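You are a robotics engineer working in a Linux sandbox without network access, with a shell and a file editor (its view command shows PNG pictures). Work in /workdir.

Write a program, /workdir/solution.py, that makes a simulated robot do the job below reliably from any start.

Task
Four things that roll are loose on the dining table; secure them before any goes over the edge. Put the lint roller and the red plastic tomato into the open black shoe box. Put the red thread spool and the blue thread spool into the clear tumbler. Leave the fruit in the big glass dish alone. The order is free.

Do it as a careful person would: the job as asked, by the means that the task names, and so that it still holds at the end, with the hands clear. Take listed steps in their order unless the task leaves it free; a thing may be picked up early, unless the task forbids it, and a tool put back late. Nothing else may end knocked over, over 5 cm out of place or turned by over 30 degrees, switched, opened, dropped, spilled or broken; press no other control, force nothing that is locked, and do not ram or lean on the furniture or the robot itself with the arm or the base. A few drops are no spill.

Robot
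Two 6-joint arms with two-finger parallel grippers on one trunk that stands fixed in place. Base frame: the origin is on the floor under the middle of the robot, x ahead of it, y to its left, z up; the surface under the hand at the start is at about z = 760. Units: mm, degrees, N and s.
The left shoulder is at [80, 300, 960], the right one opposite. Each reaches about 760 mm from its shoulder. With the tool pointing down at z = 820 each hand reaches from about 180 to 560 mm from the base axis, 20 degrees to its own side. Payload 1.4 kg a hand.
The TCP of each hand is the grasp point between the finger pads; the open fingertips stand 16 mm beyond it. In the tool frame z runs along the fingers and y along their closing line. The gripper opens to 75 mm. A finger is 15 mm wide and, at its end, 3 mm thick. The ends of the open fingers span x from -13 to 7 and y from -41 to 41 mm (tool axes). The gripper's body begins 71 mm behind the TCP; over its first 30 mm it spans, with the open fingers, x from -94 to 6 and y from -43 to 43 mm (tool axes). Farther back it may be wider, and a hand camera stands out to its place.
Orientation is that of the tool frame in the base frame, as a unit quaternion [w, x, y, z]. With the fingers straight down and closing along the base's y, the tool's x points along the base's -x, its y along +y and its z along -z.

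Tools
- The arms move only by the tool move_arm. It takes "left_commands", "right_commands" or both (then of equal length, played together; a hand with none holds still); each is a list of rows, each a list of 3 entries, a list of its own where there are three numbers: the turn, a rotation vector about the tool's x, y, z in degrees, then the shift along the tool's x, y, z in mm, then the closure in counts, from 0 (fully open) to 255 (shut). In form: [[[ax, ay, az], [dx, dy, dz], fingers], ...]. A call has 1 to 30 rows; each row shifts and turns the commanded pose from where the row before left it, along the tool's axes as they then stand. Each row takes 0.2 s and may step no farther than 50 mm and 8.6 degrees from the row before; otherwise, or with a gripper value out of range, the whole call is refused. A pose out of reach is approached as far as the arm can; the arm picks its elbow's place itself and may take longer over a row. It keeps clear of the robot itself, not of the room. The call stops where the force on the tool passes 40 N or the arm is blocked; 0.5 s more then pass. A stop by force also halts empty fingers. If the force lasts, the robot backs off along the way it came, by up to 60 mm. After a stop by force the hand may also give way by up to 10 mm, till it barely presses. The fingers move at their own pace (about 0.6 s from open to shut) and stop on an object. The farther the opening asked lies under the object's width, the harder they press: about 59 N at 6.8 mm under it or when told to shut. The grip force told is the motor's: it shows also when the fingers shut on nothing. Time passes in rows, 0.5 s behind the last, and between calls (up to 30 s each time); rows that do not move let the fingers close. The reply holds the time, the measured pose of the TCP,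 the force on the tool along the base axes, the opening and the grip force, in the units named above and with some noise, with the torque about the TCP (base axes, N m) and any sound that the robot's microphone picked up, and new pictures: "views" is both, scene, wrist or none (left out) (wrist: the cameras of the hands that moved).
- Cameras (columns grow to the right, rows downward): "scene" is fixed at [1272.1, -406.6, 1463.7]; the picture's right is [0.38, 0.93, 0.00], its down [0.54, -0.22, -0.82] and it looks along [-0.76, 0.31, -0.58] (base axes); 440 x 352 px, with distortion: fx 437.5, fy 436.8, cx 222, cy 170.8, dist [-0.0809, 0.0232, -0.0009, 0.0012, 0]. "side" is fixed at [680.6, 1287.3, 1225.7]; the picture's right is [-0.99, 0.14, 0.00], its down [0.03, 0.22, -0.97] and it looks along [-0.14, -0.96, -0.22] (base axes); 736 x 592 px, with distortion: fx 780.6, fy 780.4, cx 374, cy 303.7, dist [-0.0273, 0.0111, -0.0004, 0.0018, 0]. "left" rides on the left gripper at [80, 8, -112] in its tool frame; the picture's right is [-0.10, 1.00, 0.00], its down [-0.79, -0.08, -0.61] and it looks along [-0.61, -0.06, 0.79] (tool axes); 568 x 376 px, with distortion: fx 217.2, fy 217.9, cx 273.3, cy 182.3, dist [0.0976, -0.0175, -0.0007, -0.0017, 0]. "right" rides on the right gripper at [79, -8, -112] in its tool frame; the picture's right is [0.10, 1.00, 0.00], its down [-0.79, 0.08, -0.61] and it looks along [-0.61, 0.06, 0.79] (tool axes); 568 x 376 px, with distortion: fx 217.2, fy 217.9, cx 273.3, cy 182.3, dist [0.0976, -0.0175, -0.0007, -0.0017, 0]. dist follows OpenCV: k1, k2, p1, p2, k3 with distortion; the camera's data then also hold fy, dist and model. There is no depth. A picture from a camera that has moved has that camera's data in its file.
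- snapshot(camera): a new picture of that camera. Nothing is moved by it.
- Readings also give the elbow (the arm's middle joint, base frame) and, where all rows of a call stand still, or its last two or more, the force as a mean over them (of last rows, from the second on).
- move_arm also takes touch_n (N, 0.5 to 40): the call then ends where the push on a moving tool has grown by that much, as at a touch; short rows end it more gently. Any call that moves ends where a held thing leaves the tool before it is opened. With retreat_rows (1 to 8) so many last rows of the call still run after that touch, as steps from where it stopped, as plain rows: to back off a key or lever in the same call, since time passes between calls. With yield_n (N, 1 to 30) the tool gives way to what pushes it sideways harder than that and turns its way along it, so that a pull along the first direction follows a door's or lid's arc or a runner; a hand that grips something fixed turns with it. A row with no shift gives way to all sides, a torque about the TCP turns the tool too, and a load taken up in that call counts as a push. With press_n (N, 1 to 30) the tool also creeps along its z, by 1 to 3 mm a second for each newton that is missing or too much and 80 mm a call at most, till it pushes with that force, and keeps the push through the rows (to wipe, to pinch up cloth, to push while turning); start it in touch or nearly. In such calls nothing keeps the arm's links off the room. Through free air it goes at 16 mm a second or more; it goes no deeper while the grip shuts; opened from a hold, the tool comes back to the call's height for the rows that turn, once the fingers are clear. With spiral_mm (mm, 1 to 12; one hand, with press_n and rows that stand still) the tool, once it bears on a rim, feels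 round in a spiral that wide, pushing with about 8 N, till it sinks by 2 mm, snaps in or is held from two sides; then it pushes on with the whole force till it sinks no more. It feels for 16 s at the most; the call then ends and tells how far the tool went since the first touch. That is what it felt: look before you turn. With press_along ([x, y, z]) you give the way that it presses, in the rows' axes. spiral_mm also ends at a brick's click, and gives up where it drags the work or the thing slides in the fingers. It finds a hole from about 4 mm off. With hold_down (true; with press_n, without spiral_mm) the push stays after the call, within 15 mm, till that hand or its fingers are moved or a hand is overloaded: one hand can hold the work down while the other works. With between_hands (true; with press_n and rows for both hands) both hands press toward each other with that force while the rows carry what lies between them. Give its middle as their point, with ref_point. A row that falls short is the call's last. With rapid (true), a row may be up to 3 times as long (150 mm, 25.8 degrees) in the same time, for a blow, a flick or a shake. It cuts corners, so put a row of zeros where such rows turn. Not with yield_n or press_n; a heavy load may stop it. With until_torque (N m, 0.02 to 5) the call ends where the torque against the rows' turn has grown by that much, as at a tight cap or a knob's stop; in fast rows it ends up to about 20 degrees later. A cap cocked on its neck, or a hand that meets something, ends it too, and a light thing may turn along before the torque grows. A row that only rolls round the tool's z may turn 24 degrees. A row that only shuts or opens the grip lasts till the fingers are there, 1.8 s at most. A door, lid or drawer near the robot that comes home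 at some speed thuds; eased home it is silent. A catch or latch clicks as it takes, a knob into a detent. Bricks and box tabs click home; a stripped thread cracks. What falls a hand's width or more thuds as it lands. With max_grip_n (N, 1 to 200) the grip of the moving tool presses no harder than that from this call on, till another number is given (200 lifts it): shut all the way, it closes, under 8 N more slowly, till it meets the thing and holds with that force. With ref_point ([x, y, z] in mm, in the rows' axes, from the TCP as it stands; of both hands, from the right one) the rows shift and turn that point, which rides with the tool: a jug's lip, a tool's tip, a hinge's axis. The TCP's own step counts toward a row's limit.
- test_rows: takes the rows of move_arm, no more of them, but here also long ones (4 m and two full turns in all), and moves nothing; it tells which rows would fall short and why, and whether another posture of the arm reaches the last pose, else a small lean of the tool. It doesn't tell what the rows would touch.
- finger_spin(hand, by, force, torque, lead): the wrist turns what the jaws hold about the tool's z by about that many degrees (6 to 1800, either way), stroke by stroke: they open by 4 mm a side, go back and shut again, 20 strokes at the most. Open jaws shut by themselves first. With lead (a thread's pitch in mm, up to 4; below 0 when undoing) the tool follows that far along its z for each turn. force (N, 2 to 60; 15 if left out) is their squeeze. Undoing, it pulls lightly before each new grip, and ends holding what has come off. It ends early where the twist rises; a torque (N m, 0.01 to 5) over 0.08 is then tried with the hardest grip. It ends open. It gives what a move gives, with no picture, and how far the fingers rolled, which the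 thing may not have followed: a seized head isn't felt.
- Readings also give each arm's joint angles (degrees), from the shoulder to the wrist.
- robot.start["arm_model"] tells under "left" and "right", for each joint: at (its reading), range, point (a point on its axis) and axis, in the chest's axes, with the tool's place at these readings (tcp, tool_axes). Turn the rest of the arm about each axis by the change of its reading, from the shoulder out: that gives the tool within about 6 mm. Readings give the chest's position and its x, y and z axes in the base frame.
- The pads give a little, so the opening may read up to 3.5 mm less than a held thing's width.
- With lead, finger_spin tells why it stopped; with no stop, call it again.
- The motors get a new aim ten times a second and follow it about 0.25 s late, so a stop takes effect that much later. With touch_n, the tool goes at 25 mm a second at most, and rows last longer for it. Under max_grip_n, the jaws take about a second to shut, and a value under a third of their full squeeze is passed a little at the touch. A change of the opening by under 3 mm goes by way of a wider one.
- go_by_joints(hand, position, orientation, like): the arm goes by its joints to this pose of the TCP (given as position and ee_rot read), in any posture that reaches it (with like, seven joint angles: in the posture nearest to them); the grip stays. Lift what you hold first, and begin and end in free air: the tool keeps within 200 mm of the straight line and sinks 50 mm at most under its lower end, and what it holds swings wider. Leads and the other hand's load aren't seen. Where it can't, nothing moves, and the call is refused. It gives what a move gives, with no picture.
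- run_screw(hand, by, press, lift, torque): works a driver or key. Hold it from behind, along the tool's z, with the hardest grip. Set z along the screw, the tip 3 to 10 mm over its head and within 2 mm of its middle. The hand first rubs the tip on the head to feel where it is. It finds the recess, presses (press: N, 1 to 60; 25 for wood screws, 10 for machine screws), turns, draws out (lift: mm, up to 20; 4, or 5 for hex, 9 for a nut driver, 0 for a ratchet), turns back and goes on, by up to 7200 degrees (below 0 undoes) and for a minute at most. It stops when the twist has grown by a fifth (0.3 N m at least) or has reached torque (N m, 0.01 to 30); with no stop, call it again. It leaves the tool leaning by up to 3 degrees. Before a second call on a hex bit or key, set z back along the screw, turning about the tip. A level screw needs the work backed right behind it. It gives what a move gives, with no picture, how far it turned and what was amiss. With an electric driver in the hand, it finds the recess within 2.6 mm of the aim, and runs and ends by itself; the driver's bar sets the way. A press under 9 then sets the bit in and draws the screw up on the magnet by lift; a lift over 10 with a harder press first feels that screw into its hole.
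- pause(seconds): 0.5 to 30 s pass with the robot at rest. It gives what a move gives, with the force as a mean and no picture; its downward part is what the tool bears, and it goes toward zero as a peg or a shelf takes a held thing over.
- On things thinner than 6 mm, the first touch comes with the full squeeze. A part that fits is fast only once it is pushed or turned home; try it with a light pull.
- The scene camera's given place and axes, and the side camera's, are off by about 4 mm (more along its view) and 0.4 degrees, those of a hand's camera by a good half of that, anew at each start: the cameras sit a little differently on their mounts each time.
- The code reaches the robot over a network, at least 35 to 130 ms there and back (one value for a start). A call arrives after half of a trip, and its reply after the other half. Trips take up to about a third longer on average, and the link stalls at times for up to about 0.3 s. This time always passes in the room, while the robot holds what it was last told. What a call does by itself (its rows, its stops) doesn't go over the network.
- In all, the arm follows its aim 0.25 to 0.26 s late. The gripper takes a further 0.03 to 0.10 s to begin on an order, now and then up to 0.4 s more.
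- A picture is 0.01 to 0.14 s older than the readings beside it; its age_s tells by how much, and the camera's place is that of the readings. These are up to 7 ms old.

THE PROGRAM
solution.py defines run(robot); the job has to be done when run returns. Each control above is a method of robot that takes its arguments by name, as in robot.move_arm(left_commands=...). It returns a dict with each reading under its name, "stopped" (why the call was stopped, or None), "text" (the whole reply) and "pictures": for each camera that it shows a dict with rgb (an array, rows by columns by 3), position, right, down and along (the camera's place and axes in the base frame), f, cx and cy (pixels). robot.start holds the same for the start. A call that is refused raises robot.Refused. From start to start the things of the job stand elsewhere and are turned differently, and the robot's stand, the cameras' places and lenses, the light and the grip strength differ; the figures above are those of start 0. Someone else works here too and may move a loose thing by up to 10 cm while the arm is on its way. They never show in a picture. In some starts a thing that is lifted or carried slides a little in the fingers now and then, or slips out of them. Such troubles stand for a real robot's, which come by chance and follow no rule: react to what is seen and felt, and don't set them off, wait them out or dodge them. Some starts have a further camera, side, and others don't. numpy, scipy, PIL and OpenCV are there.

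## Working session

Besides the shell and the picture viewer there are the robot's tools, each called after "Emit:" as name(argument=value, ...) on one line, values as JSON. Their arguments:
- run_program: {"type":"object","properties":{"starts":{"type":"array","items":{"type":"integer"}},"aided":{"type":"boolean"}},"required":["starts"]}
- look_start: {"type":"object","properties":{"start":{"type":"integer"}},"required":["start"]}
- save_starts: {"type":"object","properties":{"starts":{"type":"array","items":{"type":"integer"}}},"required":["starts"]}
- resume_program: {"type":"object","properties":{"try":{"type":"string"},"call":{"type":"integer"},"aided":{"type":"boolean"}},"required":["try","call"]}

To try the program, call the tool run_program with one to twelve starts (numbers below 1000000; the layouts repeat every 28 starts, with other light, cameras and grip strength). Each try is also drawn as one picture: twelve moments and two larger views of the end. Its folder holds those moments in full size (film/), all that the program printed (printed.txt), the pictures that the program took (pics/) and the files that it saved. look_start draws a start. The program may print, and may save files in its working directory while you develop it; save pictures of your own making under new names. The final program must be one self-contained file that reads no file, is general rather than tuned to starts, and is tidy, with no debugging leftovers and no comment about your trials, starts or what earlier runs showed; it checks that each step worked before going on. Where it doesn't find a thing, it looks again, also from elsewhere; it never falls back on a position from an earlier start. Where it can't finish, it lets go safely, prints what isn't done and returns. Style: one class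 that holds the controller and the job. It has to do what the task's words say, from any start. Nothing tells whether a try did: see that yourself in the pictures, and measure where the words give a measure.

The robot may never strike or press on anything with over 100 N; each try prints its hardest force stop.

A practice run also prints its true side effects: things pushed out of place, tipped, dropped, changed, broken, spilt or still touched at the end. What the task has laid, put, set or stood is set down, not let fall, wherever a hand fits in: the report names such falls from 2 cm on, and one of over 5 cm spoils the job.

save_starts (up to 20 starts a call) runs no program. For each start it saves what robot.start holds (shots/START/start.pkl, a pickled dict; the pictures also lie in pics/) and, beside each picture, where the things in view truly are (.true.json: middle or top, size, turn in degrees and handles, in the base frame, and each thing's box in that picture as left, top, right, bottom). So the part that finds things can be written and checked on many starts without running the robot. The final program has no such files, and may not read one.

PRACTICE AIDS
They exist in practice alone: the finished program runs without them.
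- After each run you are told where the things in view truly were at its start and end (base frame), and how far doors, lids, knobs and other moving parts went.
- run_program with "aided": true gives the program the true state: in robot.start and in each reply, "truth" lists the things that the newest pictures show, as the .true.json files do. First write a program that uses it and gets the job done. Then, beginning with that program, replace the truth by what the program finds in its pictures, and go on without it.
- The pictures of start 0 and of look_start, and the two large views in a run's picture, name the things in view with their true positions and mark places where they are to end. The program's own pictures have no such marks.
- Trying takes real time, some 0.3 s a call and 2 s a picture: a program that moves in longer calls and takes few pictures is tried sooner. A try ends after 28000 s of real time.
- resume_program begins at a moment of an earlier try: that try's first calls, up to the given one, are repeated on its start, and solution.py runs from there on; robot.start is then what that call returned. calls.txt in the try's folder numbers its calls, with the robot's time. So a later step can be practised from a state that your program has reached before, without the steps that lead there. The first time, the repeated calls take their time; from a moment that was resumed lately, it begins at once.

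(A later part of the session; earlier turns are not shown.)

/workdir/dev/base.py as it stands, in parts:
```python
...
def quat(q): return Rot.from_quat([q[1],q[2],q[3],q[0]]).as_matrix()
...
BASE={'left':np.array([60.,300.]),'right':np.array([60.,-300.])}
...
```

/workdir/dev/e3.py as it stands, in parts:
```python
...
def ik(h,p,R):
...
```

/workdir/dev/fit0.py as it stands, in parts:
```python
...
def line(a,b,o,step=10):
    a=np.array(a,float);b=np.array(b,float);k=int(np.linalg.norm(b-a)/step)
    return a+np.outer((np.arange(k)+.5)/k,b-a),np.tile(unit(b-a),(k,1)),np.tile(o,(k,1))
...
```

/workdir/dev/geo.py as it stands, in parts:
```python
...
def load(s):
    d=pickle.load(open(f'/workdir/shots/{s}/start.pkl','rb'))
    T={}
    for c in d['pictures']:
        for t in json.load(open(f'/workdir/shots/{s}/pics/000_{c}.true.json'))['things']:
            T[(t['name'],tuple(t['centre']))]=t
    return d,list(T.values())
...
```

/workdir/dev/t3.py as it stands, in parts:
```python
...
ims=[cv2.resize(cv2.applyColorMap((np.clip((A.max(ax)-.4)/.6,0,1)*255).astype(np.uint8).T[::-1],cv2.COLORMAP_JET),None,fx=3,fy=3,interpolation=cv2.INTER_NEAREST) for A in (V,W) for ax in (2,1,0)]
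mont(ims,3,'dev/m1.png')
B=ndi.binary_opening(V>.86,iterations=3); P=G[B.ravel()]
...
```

```bash
cd /workdir; ls -la . dev runs; cat dev/base.py; cat dev/e3.py
```

```text
.:
total 48
drwxr-xr-x  7 agent agent  4096 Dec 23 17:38 .
drwxr-xr-x 22 root  root   4096 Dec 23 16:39 ..
drwxr-xr-x  2 agent agent  4096 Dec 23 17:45 dev
drwxr-xr-x  2 agent agent  4096 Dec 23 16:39 pics
drwxr-xr-x  8 agent agent  4096 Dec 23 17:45 runs
drwxr-xr-x 42 agent agent  4096 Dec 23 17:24 shots
-rw-r--r--  1 agent agent 15269 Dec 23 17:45 solution.py
drwxr-xr-x  3 agent agent  4096 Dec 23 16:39 start0

dev:
total 20240
drwxr-xr-x 2 agent agent     4096 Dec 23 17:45 .
drwxr-xr-x 7 agent agent     4096 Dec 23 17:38 ..
-rw-r--r-- 1 agent agent     2630 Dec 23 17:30 base.py
-rw-r--r-- 1 agent agent     1422 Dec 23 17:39 base2.py
-rw-r--r-- 1 agent agent     2634 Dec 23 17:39 e2.py
-rw-r--r-- 1 agent agent     2118 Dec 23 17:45 e3.py
-rw-r--r-- 1 agent agent     8788 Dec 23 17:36 fit0.py
-rw-r--r-- 1 agent agent     6853 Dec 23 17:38 fixedfits.pkl
-rw-r--r-- 1 agent agent     1096 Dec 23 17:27 geo.py
-rw-r--r-- 1 agent agent     1379 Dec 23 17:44 kin0.py
-rw-r--r-- 1 agent agent   106229 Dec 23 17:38 m1.png
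-rw-r--r-- 1 agent agent  2137039 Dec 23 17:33 m2.png
-rw-r--r-- 1 agent agent  3775934 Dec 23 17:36 m_left.png
-rw-r--r-- 1 agent agent  3848891 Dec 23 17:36 m_right.png
-rwxr-xr-x 1 agent agent      207 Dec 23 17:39 mk.sh
-rw-r--r-- 1 agent agent      823 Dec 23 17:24 mont.py
-rw-r--r-- 1 agent agent      596 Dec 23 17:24 summ.py
-rw-r--r-- 1 agent agent      697 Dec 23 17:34 t1.py
-rw-r--r-- 1 agent agent     1812 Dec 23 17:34 t2.py
-rw-r--r-- 1 agent agent     1811 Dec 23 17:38 t3.py
-rw-r--r-- 1 agent agent 10774552 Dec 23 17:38 tomato.npz

runs:
total 32
drwxr-xr-x 8 agent agent 4096 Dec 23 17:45 .
drwxr-xr-x 7 agent agent 4096 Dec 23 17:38 ..
drwxr-xr-x 4 agent agent 4096 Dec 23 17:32 003_start0
drwxr-xr-x 4 agent agent 4096 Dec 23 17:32 003_start12
drwxr-xr-x 4 agent agent 4096 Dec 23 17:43 004_start13
drwxr-xr-x 4 agent agent 4096 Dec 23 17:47 005_start0
drwxr-xr-x 4 agent agent 4096 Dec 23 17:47 005_start13
drwxr-xr-x 4 agent agent 4096 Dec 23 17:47 005_start5
import pickle, numpy as np, cv2
from scipy.spatial.transform import Rotation as Rot
def quat(q): return Rot.from_quat([q[1],q[2],q[3],q[0]]).as_matrix()
def rv(v): return Rot.from_rotvec(v,degrees=True).as_matrix()
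BASE={'left':np.array([60.,300.]),'right':np.array([60.,-300.])}
DOWN=np.diag([-1.,1,-1])
def orient(az,tilt,roll=0,side=0):
    return rv([0,0,az])@rv([0,-tilt,0])@rv([side,0,0])@DOWN@rv([0,0,roll])
def azim(h,p): return np.degrees(np.arctan2(p[1]-BASE[h][1],p[0]-BASE[h][0]))
class B:
    def __init__(s,robot):
        s.r=robot; s.log=[('start',robot.start,None)]; s.last=robot.start
        s.cmd={h:(np.array(robot.start[h+'_position']),quat(robot.start[h+'_ee_rot'])) for h in BASE}
        s.g={h:0 for h in BASE}
    def pose(s,h): return np.array(s.last[h+'_position']),quat(s.last[h+'_ee_rot'])
    def rows(s,h,p,R,step=40,ang=8,n=None):
        p0,R0=s.cmd[h]; p=np.array(p,float)
        w=Rot.from_matrix(R0.T@R).as_rotvec(degrees=True)
        if n is None: n=int(max(1,np.ceil(np.linalg.norm(p-p0)/step),np.ceil(np.linalg.norm(w)/ang)))
        out=[]
        for i in range(n):
            Ri=R0@rv(w*i/n)
            out.append([(w/n).tolist(),(Ri.T@(p-p0)/n).tolist(),s.g[h]])
        return out
    def call(s,tag,**k):
        o=s.r.move_arm(**k); s.last=o
        s.log.append((tag,o,{h:(s.cmd[h][0].copy(),s.cmd[h][1].copy()) for h in BASE}))
        for h in BASE:
            if h+'_commands' in k:
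                p,R=s.pose(h)
                print(tag,h,'t',o['time_s'],'cmd',s.cmd[h][0].round(1),'err',(p-s.cmd[h][0]).round(1),Rot.from_matrix(R@s.cmd[h][1].T).as_rotvec(degrees=True).round(1),'F',o[h+'_contact_force'],'w',o[h+'_gripper_width'],o[h+'_finger_force'],o['stopped'] or '')
        return o
    def go(s,tag,views='none',step=40,ang=8,hold=0,extra={},**tg):
        n=max(len(s.rows(h,*tg[h],step,ang)) for h in tg)
        rows={h:s.rows(h,*tg[h],n=n)+[[[0,0,0],[0,0,0],s.g[h]]]*hold for h in tg}
        n+=hold
        for h in tg: s.cmd[h]=(np.array(tg[h][0],float),tg[h][1])
        for i in range(0,n,30):
            o=s.call(tag,views=views if i+30>=n else 'none',**{h+'_commands':rows[h][i:i+30] for h in tg},**extra)
        return o
    def grip(s,h,g,views='none',**k):
        s.g[h]=g
        return s.call('grip%d'%g,views=views,**{h+'_commands':[[[0,0,0],[0,0,0],g]]},**k)
    def snap(s,c):
        o=s.r.snapshot(camera=c); s.log.append(('snap',o,None)); return o
    def save(s): pickle.dump(s.log,open('log.pkl','wb'))
    def truth(s):
        T={}
        for t in s.r.start['truth']:
            T.setdefault(t['name'],[]).append(t)
        return T
L1,L2,L3,WZ,WX,DL=264.,252.3,73.8,166.6,43.6,13.76
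def ik(h,p,R):
    W=p-R[:,2]*WZ-R[:,0]*WX-np.r_[BASE[h],960]
    a=np.arctan2(W[1],W[0]); Z=rv([0,0,np.degrees(a)]); z=Z.T@R[:,2]
    e=np.arctan2(z[2],z[0]); e=(e+np.pi*1.5)%(2*np.pi)-np.pi*1.5; s=np.arcsin(z[1])
    r=np.hypot(*W[:2])-20-L3*np.cos(e); v=W[2]-L3*np.sin(e); d=np.hypot(r,v)
    b=np.arccos(np.clip((d*d-L1*L1-L2*L2)/(2*L1*L2),-1,1)); u=np.arctan2(v,r)+np.arctan2(L2*np.sin(b),L1+L2*np.cos(b))
    q2=90-np.degrees(u); q3=np.degrees(b)+DL; q4=90-np.degrees(e)-q2-q3
    M=(Z@rv([0,-90-np.degrees(e),0])@rv([np.degrees(s),0,0])@DOWN).T@R
    return np.array([np.degrees(a),q2,q3,q4,np.degrees(s),np.degrees(np.arctan2(M[1,0],M[0,0]))])
def fk(h,q):
    Z=rv([0,0,q[0]]); el=np.radians([90-q[1],90-q[1]-q[2]+DL,90-q[1]-q[2]-q[3]]); L=np.array([L1,L2,L3])
    R=Z@rv([0,-90-np.degrees(el[2]),0])@rv([q[4],0,0])@DOWN@rv([0,0,q[5]])
    return np.r_[BASE[h],960]+Z@[20+L@np.cos(el),0,L@np.sin(el)]+R[:,2]*WZ+R[:,0]*WX,R
def run(robot):
    b=B(robot); rng=np.random.default_rng(0)
    try:
        for h in BASE:
            p=np.array([400,BASE[h][1],940.]); R=orient(0,5); q=Rot.from_matrix(R).as_quat()
            o=robot.go_by_joints(hand=h,position=p.tolist(),orientation=[q[3],*q[:3]]); b.last=o; b.cmd[h]=(p,R); print(o['text'] if h=='left' else '', b.pose(h)[0]-p)
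        for x,y,t in ((420,250,5),(560,250,30),(660,250,45),(740,290,62)):
            tg={h:(np.array([x,y*np.sign(BASE[h][1]),935.]),orient(0,t)) for h in BASE}
            b.go('big',**tg); q0={h:ik(h,*tg[h]) for h in BASE}; print(q0); q=dict(q0)
            for i in range(22):
                for h in BASE:
                    d=rng.choice([0,.3,.6,1,1.6],6)*rng.choice([-1,1],6); d=np.where(np.abs(q[h]+d-q0[h])>2,-d,d); q[h]=q[h]+d
                b.go('rnd',step=50,hold=i%2,**{h:fk(h,q[h]) for h in BASE})
        tg={h:(np.array([660,250*np.sign(BASE[h][1]),935.]),orient(0,45)) for h in BASE}
        b.go('ref',**tg)
        o=b.go('far',**{h:(tg[h][0]+[60,0,0],tg[h][1]) for h in BASE}); print(o['text'][-500:])
        b.go('ref',**tg)
    finally:
        b.save()
```

```bash
cd /workdir; cat dev/geo.py; cat dev/fit0.py; head -c 3000 runs/005_start0/printed.txt
```

```text
import pickle, json, numpy as np, cv2
from scipy.spatial.transform import Rotation as Rot
def load(s):
    d=pickle.load(open(f'/workdir/shots/{s}/start.pkl','rb'))
    T={}
    for c in d['pictures']:
        for t in json.load(open(f'/workdir/shots/{s}/pics/000_{c}.true.json'))['things']:
            T[(t['name'],tuple(t['centre']))]=t
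    return d,list(T.values())
def axes(p):
    R=np.stack([p['right'],p['down'],p['along']],1)
    u,_,v=np.linalg.svd(R); return u@v
def proj(p,X):
    c=(np.asarray(X,float)-p['position'])@axes(p)
    x=c[...,0]/c[...,2]; y=c[...,1]/c[...,2]
    k1,k2,p1,p2,k3=p['dist']; r2=x*x+y*y
    g=1+k1*r2+k2*r2*r2
    return np.stack([p['cx']+p['f']*(x*g+2*p1*x*y+p2*(r2+2*x*x)),p['cy']+p['fy']*(y*g+p1*(r2+2*y*y)+2*p2*x*y)],-1)
def crop(p,X,half_mm,out=300):
    uv=proj(p,X); d=np.linalg.norm(np.asarray(X)-p['position'])
    s=out/(2*half_mm*p['f']/d)
    M=np.array([[s,0,out/2-s*uv[0]],[0,s,out/2-s*uv[1]]])
    return cv2.warpAffine(p['rgb'][...,::-1],M,(out,out),flags=cv2.INTER_CUBIC)
def quat(q): return Rot.from_quat([q[1],q[2],q[3],q[0]]).as_matrix()
import sys; sys.path.insert(0,'/workdir/dev')
from geo import *
from scipy import ndimage as ndi
def rv(v): return Rot.from_rotvec(v,degrees=True).as_matrix()
def unit(v): return v/np.linalg.norm(v,axis=-1,keepdims=True)
STEP,DARK,RED,BLUE,RIDGE=range(5)
def feats(rgb):
    f=rgb.astype(np.float32)
    s=f.sum(2)+30
    lum=np.log(f.mean(2)+12)
    red=(f[...,0]-1.5*f[...,1])/s*3
    blue=(f[...,2]-f[...,0])/s*3
    return np.stack([lum,red,blue],-1)
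def revolve(eye,profile,n=6):
    P=[];T=[];O=[]
    rho=np.hypot(eye[0],eye[1]); f0=np.arctan2(eye[1],eye[0])
    for (s0,r0),(s1,r1) in zip(profile[:-1],profile[1:]):
        k=max(1,int(round((s1-s0)/n)))
        u=(np.arange(k)+.5)/k; s=s0+u*(s1-s0); r=r0+u*(r1-r0); sl=(r1-r0)/(s1-s0)
        c=(r+sl*(eye[2]-s))/rho; ok=np.abs(c)<1
        for sg in (1,-1):
            f=f0+sg*np.arccos(c[ok]); e=np.stack([np.cos(f),np.sin(f),0*f],1)
            P.append(e*r[ok,None]+np.outer(s[ok],[0,0,1])); T.append(e*sl+[0,0,1]); O.append(e-[0,0,sl])
    return np.vstack(P),np.vstack(T),np.vstack(O)
def ring(r,z,n):
    f=np.arange(n)*2*np.pi/n; e=np.stack([np.cos(f),np.sin(f),0*f],1)
    return e*r+[0,0,z],np.cross([0,0,1],e),e
def line(a,b,o,step=10):
    a=np.array(a,float);b=np.array(b,float);k=int(np.linalg.norm(b-a)/step)
    return a+np.outer((np.arange(k)+.5)/k,b-a),np.tile(unit(b-a),(k,1)),np.tile(o,(k,1))
def outline(name,eye):
    parts=[]
    if name=='box':
        a,b,h=155.5,95.5,116
        C=np.array([[a,b,0],[-a,b,0],[-a,-b,0],[a,-b,0]]);N=np.array([[0,1,0],[-1,0,0],[0,-1,0],[1,0,0.]]);up=np.array([0,0,h])
        front=[(eye-C[i])@N[i]>0 for i in range(4)]
        for i in range(4):
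            j=(i+1)%4
            if front[i]:
                parts.append((*line(C[i]+up-N[i]*1.5,C[j]+up-N[i]*1.5,[0,0,1]),DARK)); parts.append((*line(C[i],C[j],[0,0,-1]),DARK))
            else: parts.append((*line(C[i]+up,C[j]+up,[0,0,1]),DARK))
            if front[i]!=front[j]: parts.append((*line(C[j],C[j]+up,N[i]+N[j]),DARK))
    elif name=='tumbler': parts.append((*ring(38.2,91.5,48),RIDGE))
    elif name in('red','blue'):
        k=RED if name=='red' else BLUE
        parts.append((*revolve(eye,[(7,12.8),(33,12.8)],3),k))
        P,T,O=ring(12.8,4,24); m=((eye-P)*O).sum(1)>0; parts.append((P[m],T[m],np.tile([0,0,-1.],(m.sum(),1)),k))
        P,T,O=ring(14,39.5,24); m=((eye-P)*O).sum(1)>0; parts.append((P[m],T[m],np.tile([0,0,1.],(m.sum(),1)),k))
    elif name=='roller':
        parts.append((*revolve(eye,[(-103,10.5),(-60,11),(-10,8)],6),DARK))
        parts.append((*revolve(eye,[(5,25),(97,25)],8),STEP))
        for z,sg in((101,1),(1,-1)):
            P,T,O=ring(25,z,24)
            if sg*(eye[2]-z)>0: m=((eye-P)*O).sum(1)>0; parts.append((P[m],T[m],O[m],DARK))
    return [np.vstack([p[i] for p in parts]) for i in range(3)]+[np.concatenate([np.full(len(p[0]),p[3]) for p in parts])]
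def things(T):
    out=[];sp=[t for t in T if t['name']=='thread spool']
    for t in T:
        c=np.array(t['centre'],float)
        if t['name']=='shoe box': out.append(('box',rv([0,0,t['yaw']]),c*[1,1,0]+[0,0,760]))
        if t['name']=='tumbler': out.append(('tumbler',np.eye(3),c*[1,1,0]+[0,0,760]))
        if t['name']=='lint roller': out.append(('roller',rv([0,0,t['yaw']])@rv([0,90,0]),c))
    for t,n in zip(sp,('red','blue')): out.append((n,np.eye(3),np.array(t['centre'])*[1,1,0]+[0,0,760]))
    return out
def pj(p,R,t,X):
    c=(X-t)@R; z=np.maximum(c[...,2],1e-3)
    x=c[...,0]/z; y=c[...,1]/z
    k1,k2,p1,p2,k3=p['dist']; r2=x*x+y*y; rr=np.minimum(r2,3)
    g=1+k1*rr+k2*rr*rr
    return np.stack([p['cx']+p['f']*(x*g+2*p1*x*y+p2*(rr+2*x*x*rr/np.maximum(r2,1e-9))),p['cy']+p['fy']*(y*g+p1*(rr+2*y*y*rr/np.maximum(r2,1e-9))+2*p2*x*y)],-1)
def gmask(p,Rt,tt,w):
    m=np.ones(p['rgb'].shape[:2],np.uint8); R=axes(p)
    def fill(X):
        uv=pj(p,R,p['position'],np.array(X,float)@Rt.T+tt); cv2.fillConvexPoly(m,cv2.convexHull(uv.astype(np.int32)),0)
    for sg in (1,-1):
        fill([[x,sg*(w/2+y),z] for x,y,z in [(9,0,16),(9,3,16),(-5,0,14),(-18,0,-3),(9,24,-58),(10,26,-72),(-60,0,-60),(-60,0,-75),(-10,26,-75)]])
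    fill([[x,y,z] for x in(-90,-5) for y in(-48,48) for z in(-68,-110)])
    fill([[x,y,z] for x in(-10,12) for y in(-w/2-25,-w/2+38) for z in(-68,-80)]) ; fill([[x,-y,z] for x in(-10,12) for y in(-w/2-25,-w/2+38) for z in(-68,-80)])
    return cv2.erode(m,np.ones((11,11),np.uint8))
def model(p,R,t,th,mask):
    out=[]
    box=[x for x in th if x[0]=='box']
    for k,(n,Ro,to) in enumerate(th):
        P,T,O,K=outline(n,(t-to)@Ro); X=P@Ro.T+to
        uv=pj(p,R,t,X); tg=unit(pj(p,R,t,X+T@Ro.T*.1)-uv+1e-9); nr=np.stack([-tg[:,1],tg[:,0]],1)
        nr*=np.sign(((pj(p,R,t,X+O@Ro.T*.1)-uv)*nr).sum(1))[:,None]
        H,W=mask.shape; ok=(uv[:,0]>3)&(uv[:,0]<W-4)&(uv[:,1]>3)&(uv[:,1]<H-4)&((X-t)@R[:,2]>20)
        ok[ok]&=mask[uv[ok,1].astype(int),uv[ok,0].astype(int)]>0
        if n!='box' and box:
            S=(X[:,None]+unit(t-X)[:,None]*np.arange(5,300,8)[:,None]-box[0][2])@box[0][1]
            ok&=~((np.abs(S[...,0])<158)&(np.abs(S[...,1])<98)&(S[...,2]<118)).any(1)
        out.append((X[ok],uv[ok],nr[ok],K[ok],np.full(ok.sum(),k)))
    return [np.concatenate(a) for a in zip(*out)]
def resp(F,uv,nr,K,rng,st=0.5):
    d=np.arange(-rng-2,rng+2.01,st); S=(uv[:,None]+nr[:,None]*d[:,None]).astype(np.float32)
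    V=cv2.remap(F,S[...,0],S[...,1],cv2.INTER_LINEAR,borderMode=cv2.BORDER_REPLICATE)
    k=int(2/st); h=k//2; n=V.shape[1]
    g=V[:,k+h:n-k+h]-V[:,k-h:n-k-h]
    rid=np.minimum(V[:,2*k:,0],V[:,:-2*k,0])-V[:,k:-k,0]
    r=np.select([K[:,None]==DARK,K[:,None]==STEP,K[:,None]==RED,K[:,None]==BLUE],[g[...,0],np.abs(g[...,0]),-g[...,1]*1.5,-g[...,2]*1.5],rid*1.5)
    return d[k:-k],r
def match(F,uv,nr,K,rng):
    d,r=resp(F,uv,nr,K,rng)
    i=np.clip(np.argmax(r*np.exp(-.5*(d/rng)**2),1),1,len(d)-2); a=np.arange(len(i))
    l,c,h=r[a,i-1],r[a,i],r[a,i+1]
    off=d[i]+.5*np.clip(.5*(l-h)/np.minimum(l-2*c+h,-1e-6),-1,1)
    return off,c
def fitview(p,th,Rt=None,tt=None,w=75,x0=None,prior=(8,4),coarse=True):
    F=cv2.GaussianBlur(feats(p['rgb']),(0,0),.6); R0=axes(p); t0=p['position']
    mask=gmask(p,Rt,tt,w) if Rt is not None else np.ones(F.shape[:2],np.uint8)
    piv=tt if tt is not None else t0
    def pose(x): E=rv(x[3:]); return E@R0,piv+x[:3]+E@(t0-piv)
    x=np.zeros(6) if x0 is None else x0.copy()
    if coarse:
      for span,stp in((6,1.),(1,.33)):
        X,uv,nr,K,I=model(p,*pose(x),th,mask)
        if len(X)<10: return None
        rng=60; d,r=resp(F,uv,nr,K,rng,1.); r=np.clip(r,0,.25); r=ndi.maximum_filter1d(r,5 if stp==1 else 3,axis=1)
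        J=np.stack([((pj(p,*pose(x+e*.01),X)-uv)*nr).sum(1)*100 for e in np.eye(6)],1)
        g=np.arange(-span,span+.01,stp); G=np.stack(np.meshgrid(g,g,g),-1).reshape(-1,3)
        idx=np.clip(np.round(G@J[:,3:].T).astype(int)+rng,0,2*rng)
        wt=1/np.sqrt(np.bincount(I)[I]); sc=(r[np.arange(len(X)),idx]*wt).sum(1)
        x[3:]+=G[np.argmax(sc)]
    L=np.diag([prior[0]**-2.]*3+[prior[1]**-2.]*3)
    for rng in (6,5,4,3,2.5,2,2):
        X,uv,nr,K,I=model(p,*pose(x),th,mask)
        if len(X)<10: return None
        off,c=match(F,uv,nr,K,rng)
        J=np.stack([((pj(p,*pose(x+e*.01),X)-uv)*nr).sum(1)*100 for e in np.eye(6)],1)
        dx=np.zeros(6)
        for it in range(4):
            res=off-J@dx; W=np.clip((c-.03)/.12,0,1)/(1+(res/(rng*.3))**2)**2/np.sqrt(np.bincount(I)[I])*3
            Hs=J.T@(J*W[:,None])+L; dx=np.linalg.solve(Hs,J.T@(W*off)-L@x)
        x+=dx
    return dict(x=x,C=np.linalg.inv(Hs),uv=uv,nr=nr,off=res,c=c,I=I,K=K,mask=mask,pose=pose(x),X=X)
def draw(p,f,sc=2):
    im=cv2.resize(p['rgb'][...,::-1].copy(),None,fx=sc,fy=sc,interpolation=cv2.INTER_CUBIC)
    if f:
        for c in cv2.findContours(f['mask'],cv2.RETR_LIST,cv2.CHAIN_APPROX_SIMPLE)[0]: cv2.polylines(im,[(c*sc).astype(np.int32)],True,(255,128,0))
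        for u,o,c in zip(f['uv'],f['off'],f['c']):
            cv2.circle(im,tuple(((u+.5)*sc*16-8).astype(int)),20,(0,255,0) if abs(o)<1 and c>.05 else (0,0,255),-1,cv2.LINE_AA,4)
    return im
if __name__=='__main__':
    from mont import mont
    np.set_printoptions(suppress=True,linewidth=200,precision=1)
    log=pickle.load(open(sys.argv[1]+'/log.pkl','rb')); th=things(log[0][1]['truth'])
    for h in ('left','right'):
        ims=[]
        for tag,o,_ in log:
            if h in o.get('pictures',{}) and h+'_position' in o and tag[0]!='g':
                p=o['pictures'][h]; f=fitview(p,th,quat(o[h+'_ee_rot']),np.array(o[h+'_position']),o[h+'_gripper_width'])
                if f: print(h,tag,np.array(o[h+'_joint angles']),f['x'],np.sqrt(np.diag(f['C'])),len(f['uv']),round(np.mean((abs(f['off'])<1)&(f['c']>.05)),2))
                ims.append(draw(p,f,1))
        mont(ims[:12],3,f'dev/m_{h}.png')
time_s: 0.9
left_position: [400.0, 301.8, 936.0]
left_ee_rot: [0.038, 0.001, 0.999, 0.002]
left_contact_force: [2.5, 0.9, -1.2]
left_wrist_torque: [0.1, -0.02, -0.02]
left_gripper_width: 75.0
left_finger_force: 0.0
left_joint angles: [-0.2, 21.1, 0.0, 88.9, 65.7, 90.2, -0.3]
left_elbow: [174.9, 300.0, 1206.1]
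right_position: [397.6, -302.5, 884.4]
right_ee_rot: [0.002, 0.0, 1.0, -0.002]
right_contact_force: [0.5, 0.1, -0.3]
right_wrist_torque: [-0.03, 0.02, -0.02]
right_gripper_width: 75.0
right_finger_force: 0.2
right_joint angles: [-0.2, 26.8, 0.0, 93.3, 59.8, 90.3, -0.3]
right_elbow: [199.0, -301.1, 1195.9]
chest position: [0.1, 0.1, 960.1]
chest axes: [[1.0, 0.0, 0.0], [0.0, 1.0, 0.0], [0.0, 0.0, 1.0]] [ 0.   1.8 -4. ]
 [ 0.3 -1.1 -4.2]
big left t 2.7 cmd [420. 250. 935.] err [-2.1 -0.5  0.7] [-0.4 -0.3 -0.2] F [-6.1, 1.1, -3.1] w 75.0 0.1 
big right t 2.7 cmd [ 420. -250.  935.] err [-1.3  0.5  1.1] [ 0.3 -0.3  0.4] F [-4.9, -1.7, -0.5] w 75.0 0.0 
{'left': array([-7.3, 25.6, 82.6, 66.8,  0.6, -7.3]), 'right': array([ 7.3, 25.6, 82.6, 66.8, -0.6,  7.3])}
rnd left t 3.5 cmd [420.4 240.5 943.5] err [-2.1  0.9 -3.1] [-0.3  0.6  0.2] F [1.1, -0.1, -1.0] w 75.0 0.1 
rnd right t 3.5 cmd [ 421.7 -243.4  935.8] err [-1.2 -2.2  1.6] [-0.1 -0.2 -0.4] F [-6.0, -0.8, -2.8] w 75.0 0.0 
rnd left t 4.5 cmd [422.4 240.  936.4] err [-1.2  0.9  1. ] [ 0.2 -0.1  0.3] F [-7.9, 1.6, -3.5] w 75.0 0.1 
rnd right t 4.5 cmd [ 416.3 -242.4  935.6] err [ 2.5 -1.7  1.9] [-0.  -0.8 -0.2] F [-2.8, -0.6, -0.4] w 75.0 0.1 
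rnd left t 5.4 cmd [416.6 243.3 926.5] err [ 1.3 -1.3  3.4] [-0.2 -0.7 -0.3] F [4.8, -0.5, 1.8] w 75.0 0.0 
rnd right t 5.4 cmd [ 411.9 -257.7  925.9] err [1.3 2.  5.2] [ 0.5 -1.   0.2] F [-0.1, 0.6, 1.2] w 75.0 0.0 
rnd left t 6.4 cmd [419.6 248.  925.4] err [ 0.4 -3.1  0.7] [-0.1 -0.   0.1] F [2.2, -0.8, 1.8] w 75.0 0.1 
rnd right t 6.4 cmd [ 416.7 -260.3  931.6] err [-1.2  0.1  0.2] [-0.4  0.1  0.4] F [-0.5, 0.8, 0.0] w 75.0 0.1 
rnd left t 7.1 cmd [411.2 246.6 925.1] err [ 2.8 -1.4  0.7] [ 0.  -0.6 -0.3] F [2.0, -0.4, 1.1] w 75.0 0.0 
rnd right t 7.1 cmd [ 413.6 -259.5  927.5] err [ 1.5 -0.5  4. ] [ 0.1 -0.8 -0.5] F [4.5, -0.6, 1.8] w 75.0 0.0 
rnd left t 8.3 cmd [419.5 254.  927.6] err [-2.1 -1.3 -0.3] [-0.2 -0.  -0.3] F [-5.1, 0.6, -1.4] w 75.0 0.0 
rnd right t 8.3 cmd [ 414.3 -249.2  922.7] err [ 0.8 -0.6  3.2] [ 0.1 -0.5 -0.2] F [0.5, 0.0, 1.4] w 75.0 0.1 
rnd left t 9.1 cmd [423.3 250.1 928.2] err [-0.5  0.3 -1.7] [-0.2  0.3  0.2] F [-1.2, 0.1, -1.4] w 75.0 0.1 
rnd right t 9.1 cmd [ 413.  -250.2  932.6] err [-0.3  0.4 -5.2] [-0.4  1.   0.6] F [-1.4, 0.6, -2.7] w 75.0 0.1 
rnd left t 10.1 cmd [428.1 247.3 925.4] err [-1.7  1.7  0.6] [0.1 0.1 0.7] F [-1.9, 0.7, -0.5] w 75.0 0.1 
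rnd right t 10.1 cmd [ 425.2 -263.7  926.1] err [-1.5  1.4  2.6] [ 0.2 -0.1  0.3] F [-5.6, -0.6, -0.7] w 75.0 0.0 
rnd left t 10.8 cmd [423.8 243.8 928.4] err [-1.2  2.7 -0.7] [ 0.5 -0.   0. ] F [-4.5, 1.1, -2.5] w 75.0 0.1 
rnd right t 10.8 cmd [ 417.5 -249.4  936.5] err
```

```bash
cd /workdir; cat > dev/t4.py <<'E'
import sys; sys.path.insert(0,'/workdir/dev')
exec(open('dev/base.py').read()); exec(open('dev/e3.py').read())
np.set_printoptions(suppress=True,linewidth=200,precision=2)
import matplotlib; matplotlib.use('Agg'); import matplotlib.pyplot as plt
fig,ax=plt.subplots(6,6,figsize=(18,14))
for r,(s,h) in enumerate([(s,h) for s in(13,0,5) for h in BASE]):
    log=pickle.load(open(f'runs/005_start{s}/log.pkl','rb'))
    prev=None;k=-1;D=[]
    for tag,o,c in log:
        if tag not in('big','rnd'): continue
        if tag=='big':k+=1
        qc=ik(h,*c[h]); qm=ik(h,np.array(o[h+'_position']),quat(o[h+'_ee_rot']))
        if tag=='rnd': D.append((k,qc-prev,qm-qc,qm-prev))
        prev=qm
    for j in range(6):
        ax[r,j].scatter([d[1][j] for d in D],[d[3][j] for d in D],c=[d[0] for d in D],s=12); ax[r,j].grid(); ax[r,j].set_xlim(-2.5,2.5); ax[r,j].set_ylim(-2,2); ax[r,j].plot([-2,2],[-2,2],'k',lw=.5)
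plt.tight_layout(); plt.savefig('dev/m1.png',dpi=80)
E
python3 dev/t4.py
```

```text
Traceback (most recent call last):
  File "/workdir/dev/t4.py", line 4, in <module>
    import matplotlib; matplotlib.use('Agg'); import matplotlib.pyplot as plt
    ^^^^^^^^^^^^^^^^^
ModuleNotFoundError: No module named 'matplotlib'
```

```bash
cd /workdir; cat > dev/plot.py <<'E'
import numpy as np, cv2
COL=[(255,0,0),(0,160,0),(0,0,255),(0,160,200),(200,0,200),(0,0,0),(160,160,0)]
def sc(x,y,c=None,xl=None,yl=None,S=260,title=''):
    x=np.asarray(x,float);y=np.asarray(y,float); im=np.full((S,S,3),255,np.uint8)
    xl=xl or (x.min(),x.max()); yl=yl or (y.min(),y.max())
    f=lambda a,b:(int((a-xl[0])/(xl[1]-xl[0])*(S-1)),int((yl[1]-b)/(yl[1]-yl[0])*(S-1)))
    for l,v in((xl,0),(yl,1)):
        st=10**np.floor(np.log10((l[1]-l[0])/2))
        for g in np.arange(np.ceil(l[0]/st),l[1]/st)*st:
            col=(120,)*3 if abs(g)<1e-9 else (220,)*3
            cv2.line(im,*((f(g,yl[0]),f(g,yl[1])) if v==0 else (f(xl[0],g),f(xl[1],g))),col)
    for i in range(len(x)): cv2.circle(im,f(x[i],y[i]),2,COL[int(c[i])%7 if c is not None else 0],-1)
    cv2.rectangle(im,(0,0),(S-1,S-1),(0,0,0)); cv2.putText(im,title,(3,12),0,.4,(0,0,0)); return im
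def grid(ims,cols,out):
    while len(ims)%cols: ims.append(ims[0]*0)
    cv2.imwrite(out,np.vstack([np.hstack(ims[i:i+cols]) for i in range(0,len(ims),cols)]))
E
cat > dev/t4.py <<'E'
import sys; sys.path.insert(0,'/workdir/dev')
from plot import *
exec(open('dev/base.py').read()); exec(open('dev/e3.py').read())
np.set_printoptions(suppress=True,linewidth=200,precision=2)
ims=[]
for r,(s,h) in enumerate([(s,h) for s in(13,0,5) for h in BASE]):
    log=pickle.load(open(f'runs/005_start{s}/log.pkl','rb'))
    prev=None;k=-1;D=[]
    for tag,o,c in log:
        if tag not in('big','rnd'): continue
        if tag=='big':k+=1
        qc=ik(h,*c[h]); qm=ik(h,np.array(o[h+'_position']),quat(o[h+'_ee_rot']))
        if tag=='rnd': D.append((k,qc-prev,qm-qc,qm-prev))
        prev=qm
    for j in range(6):
        ims.append(sc([d[1][j] for d in D],[d[3][j] for d in D],[d[0] for d in D],(-2.5,2.5),(-2.5,2.5),220,f'{s}{h} J{j+1}'))
grid(ims,6,'dev/m1.png')
E
python3 dev/t4.py
```

```text
(no output)
```

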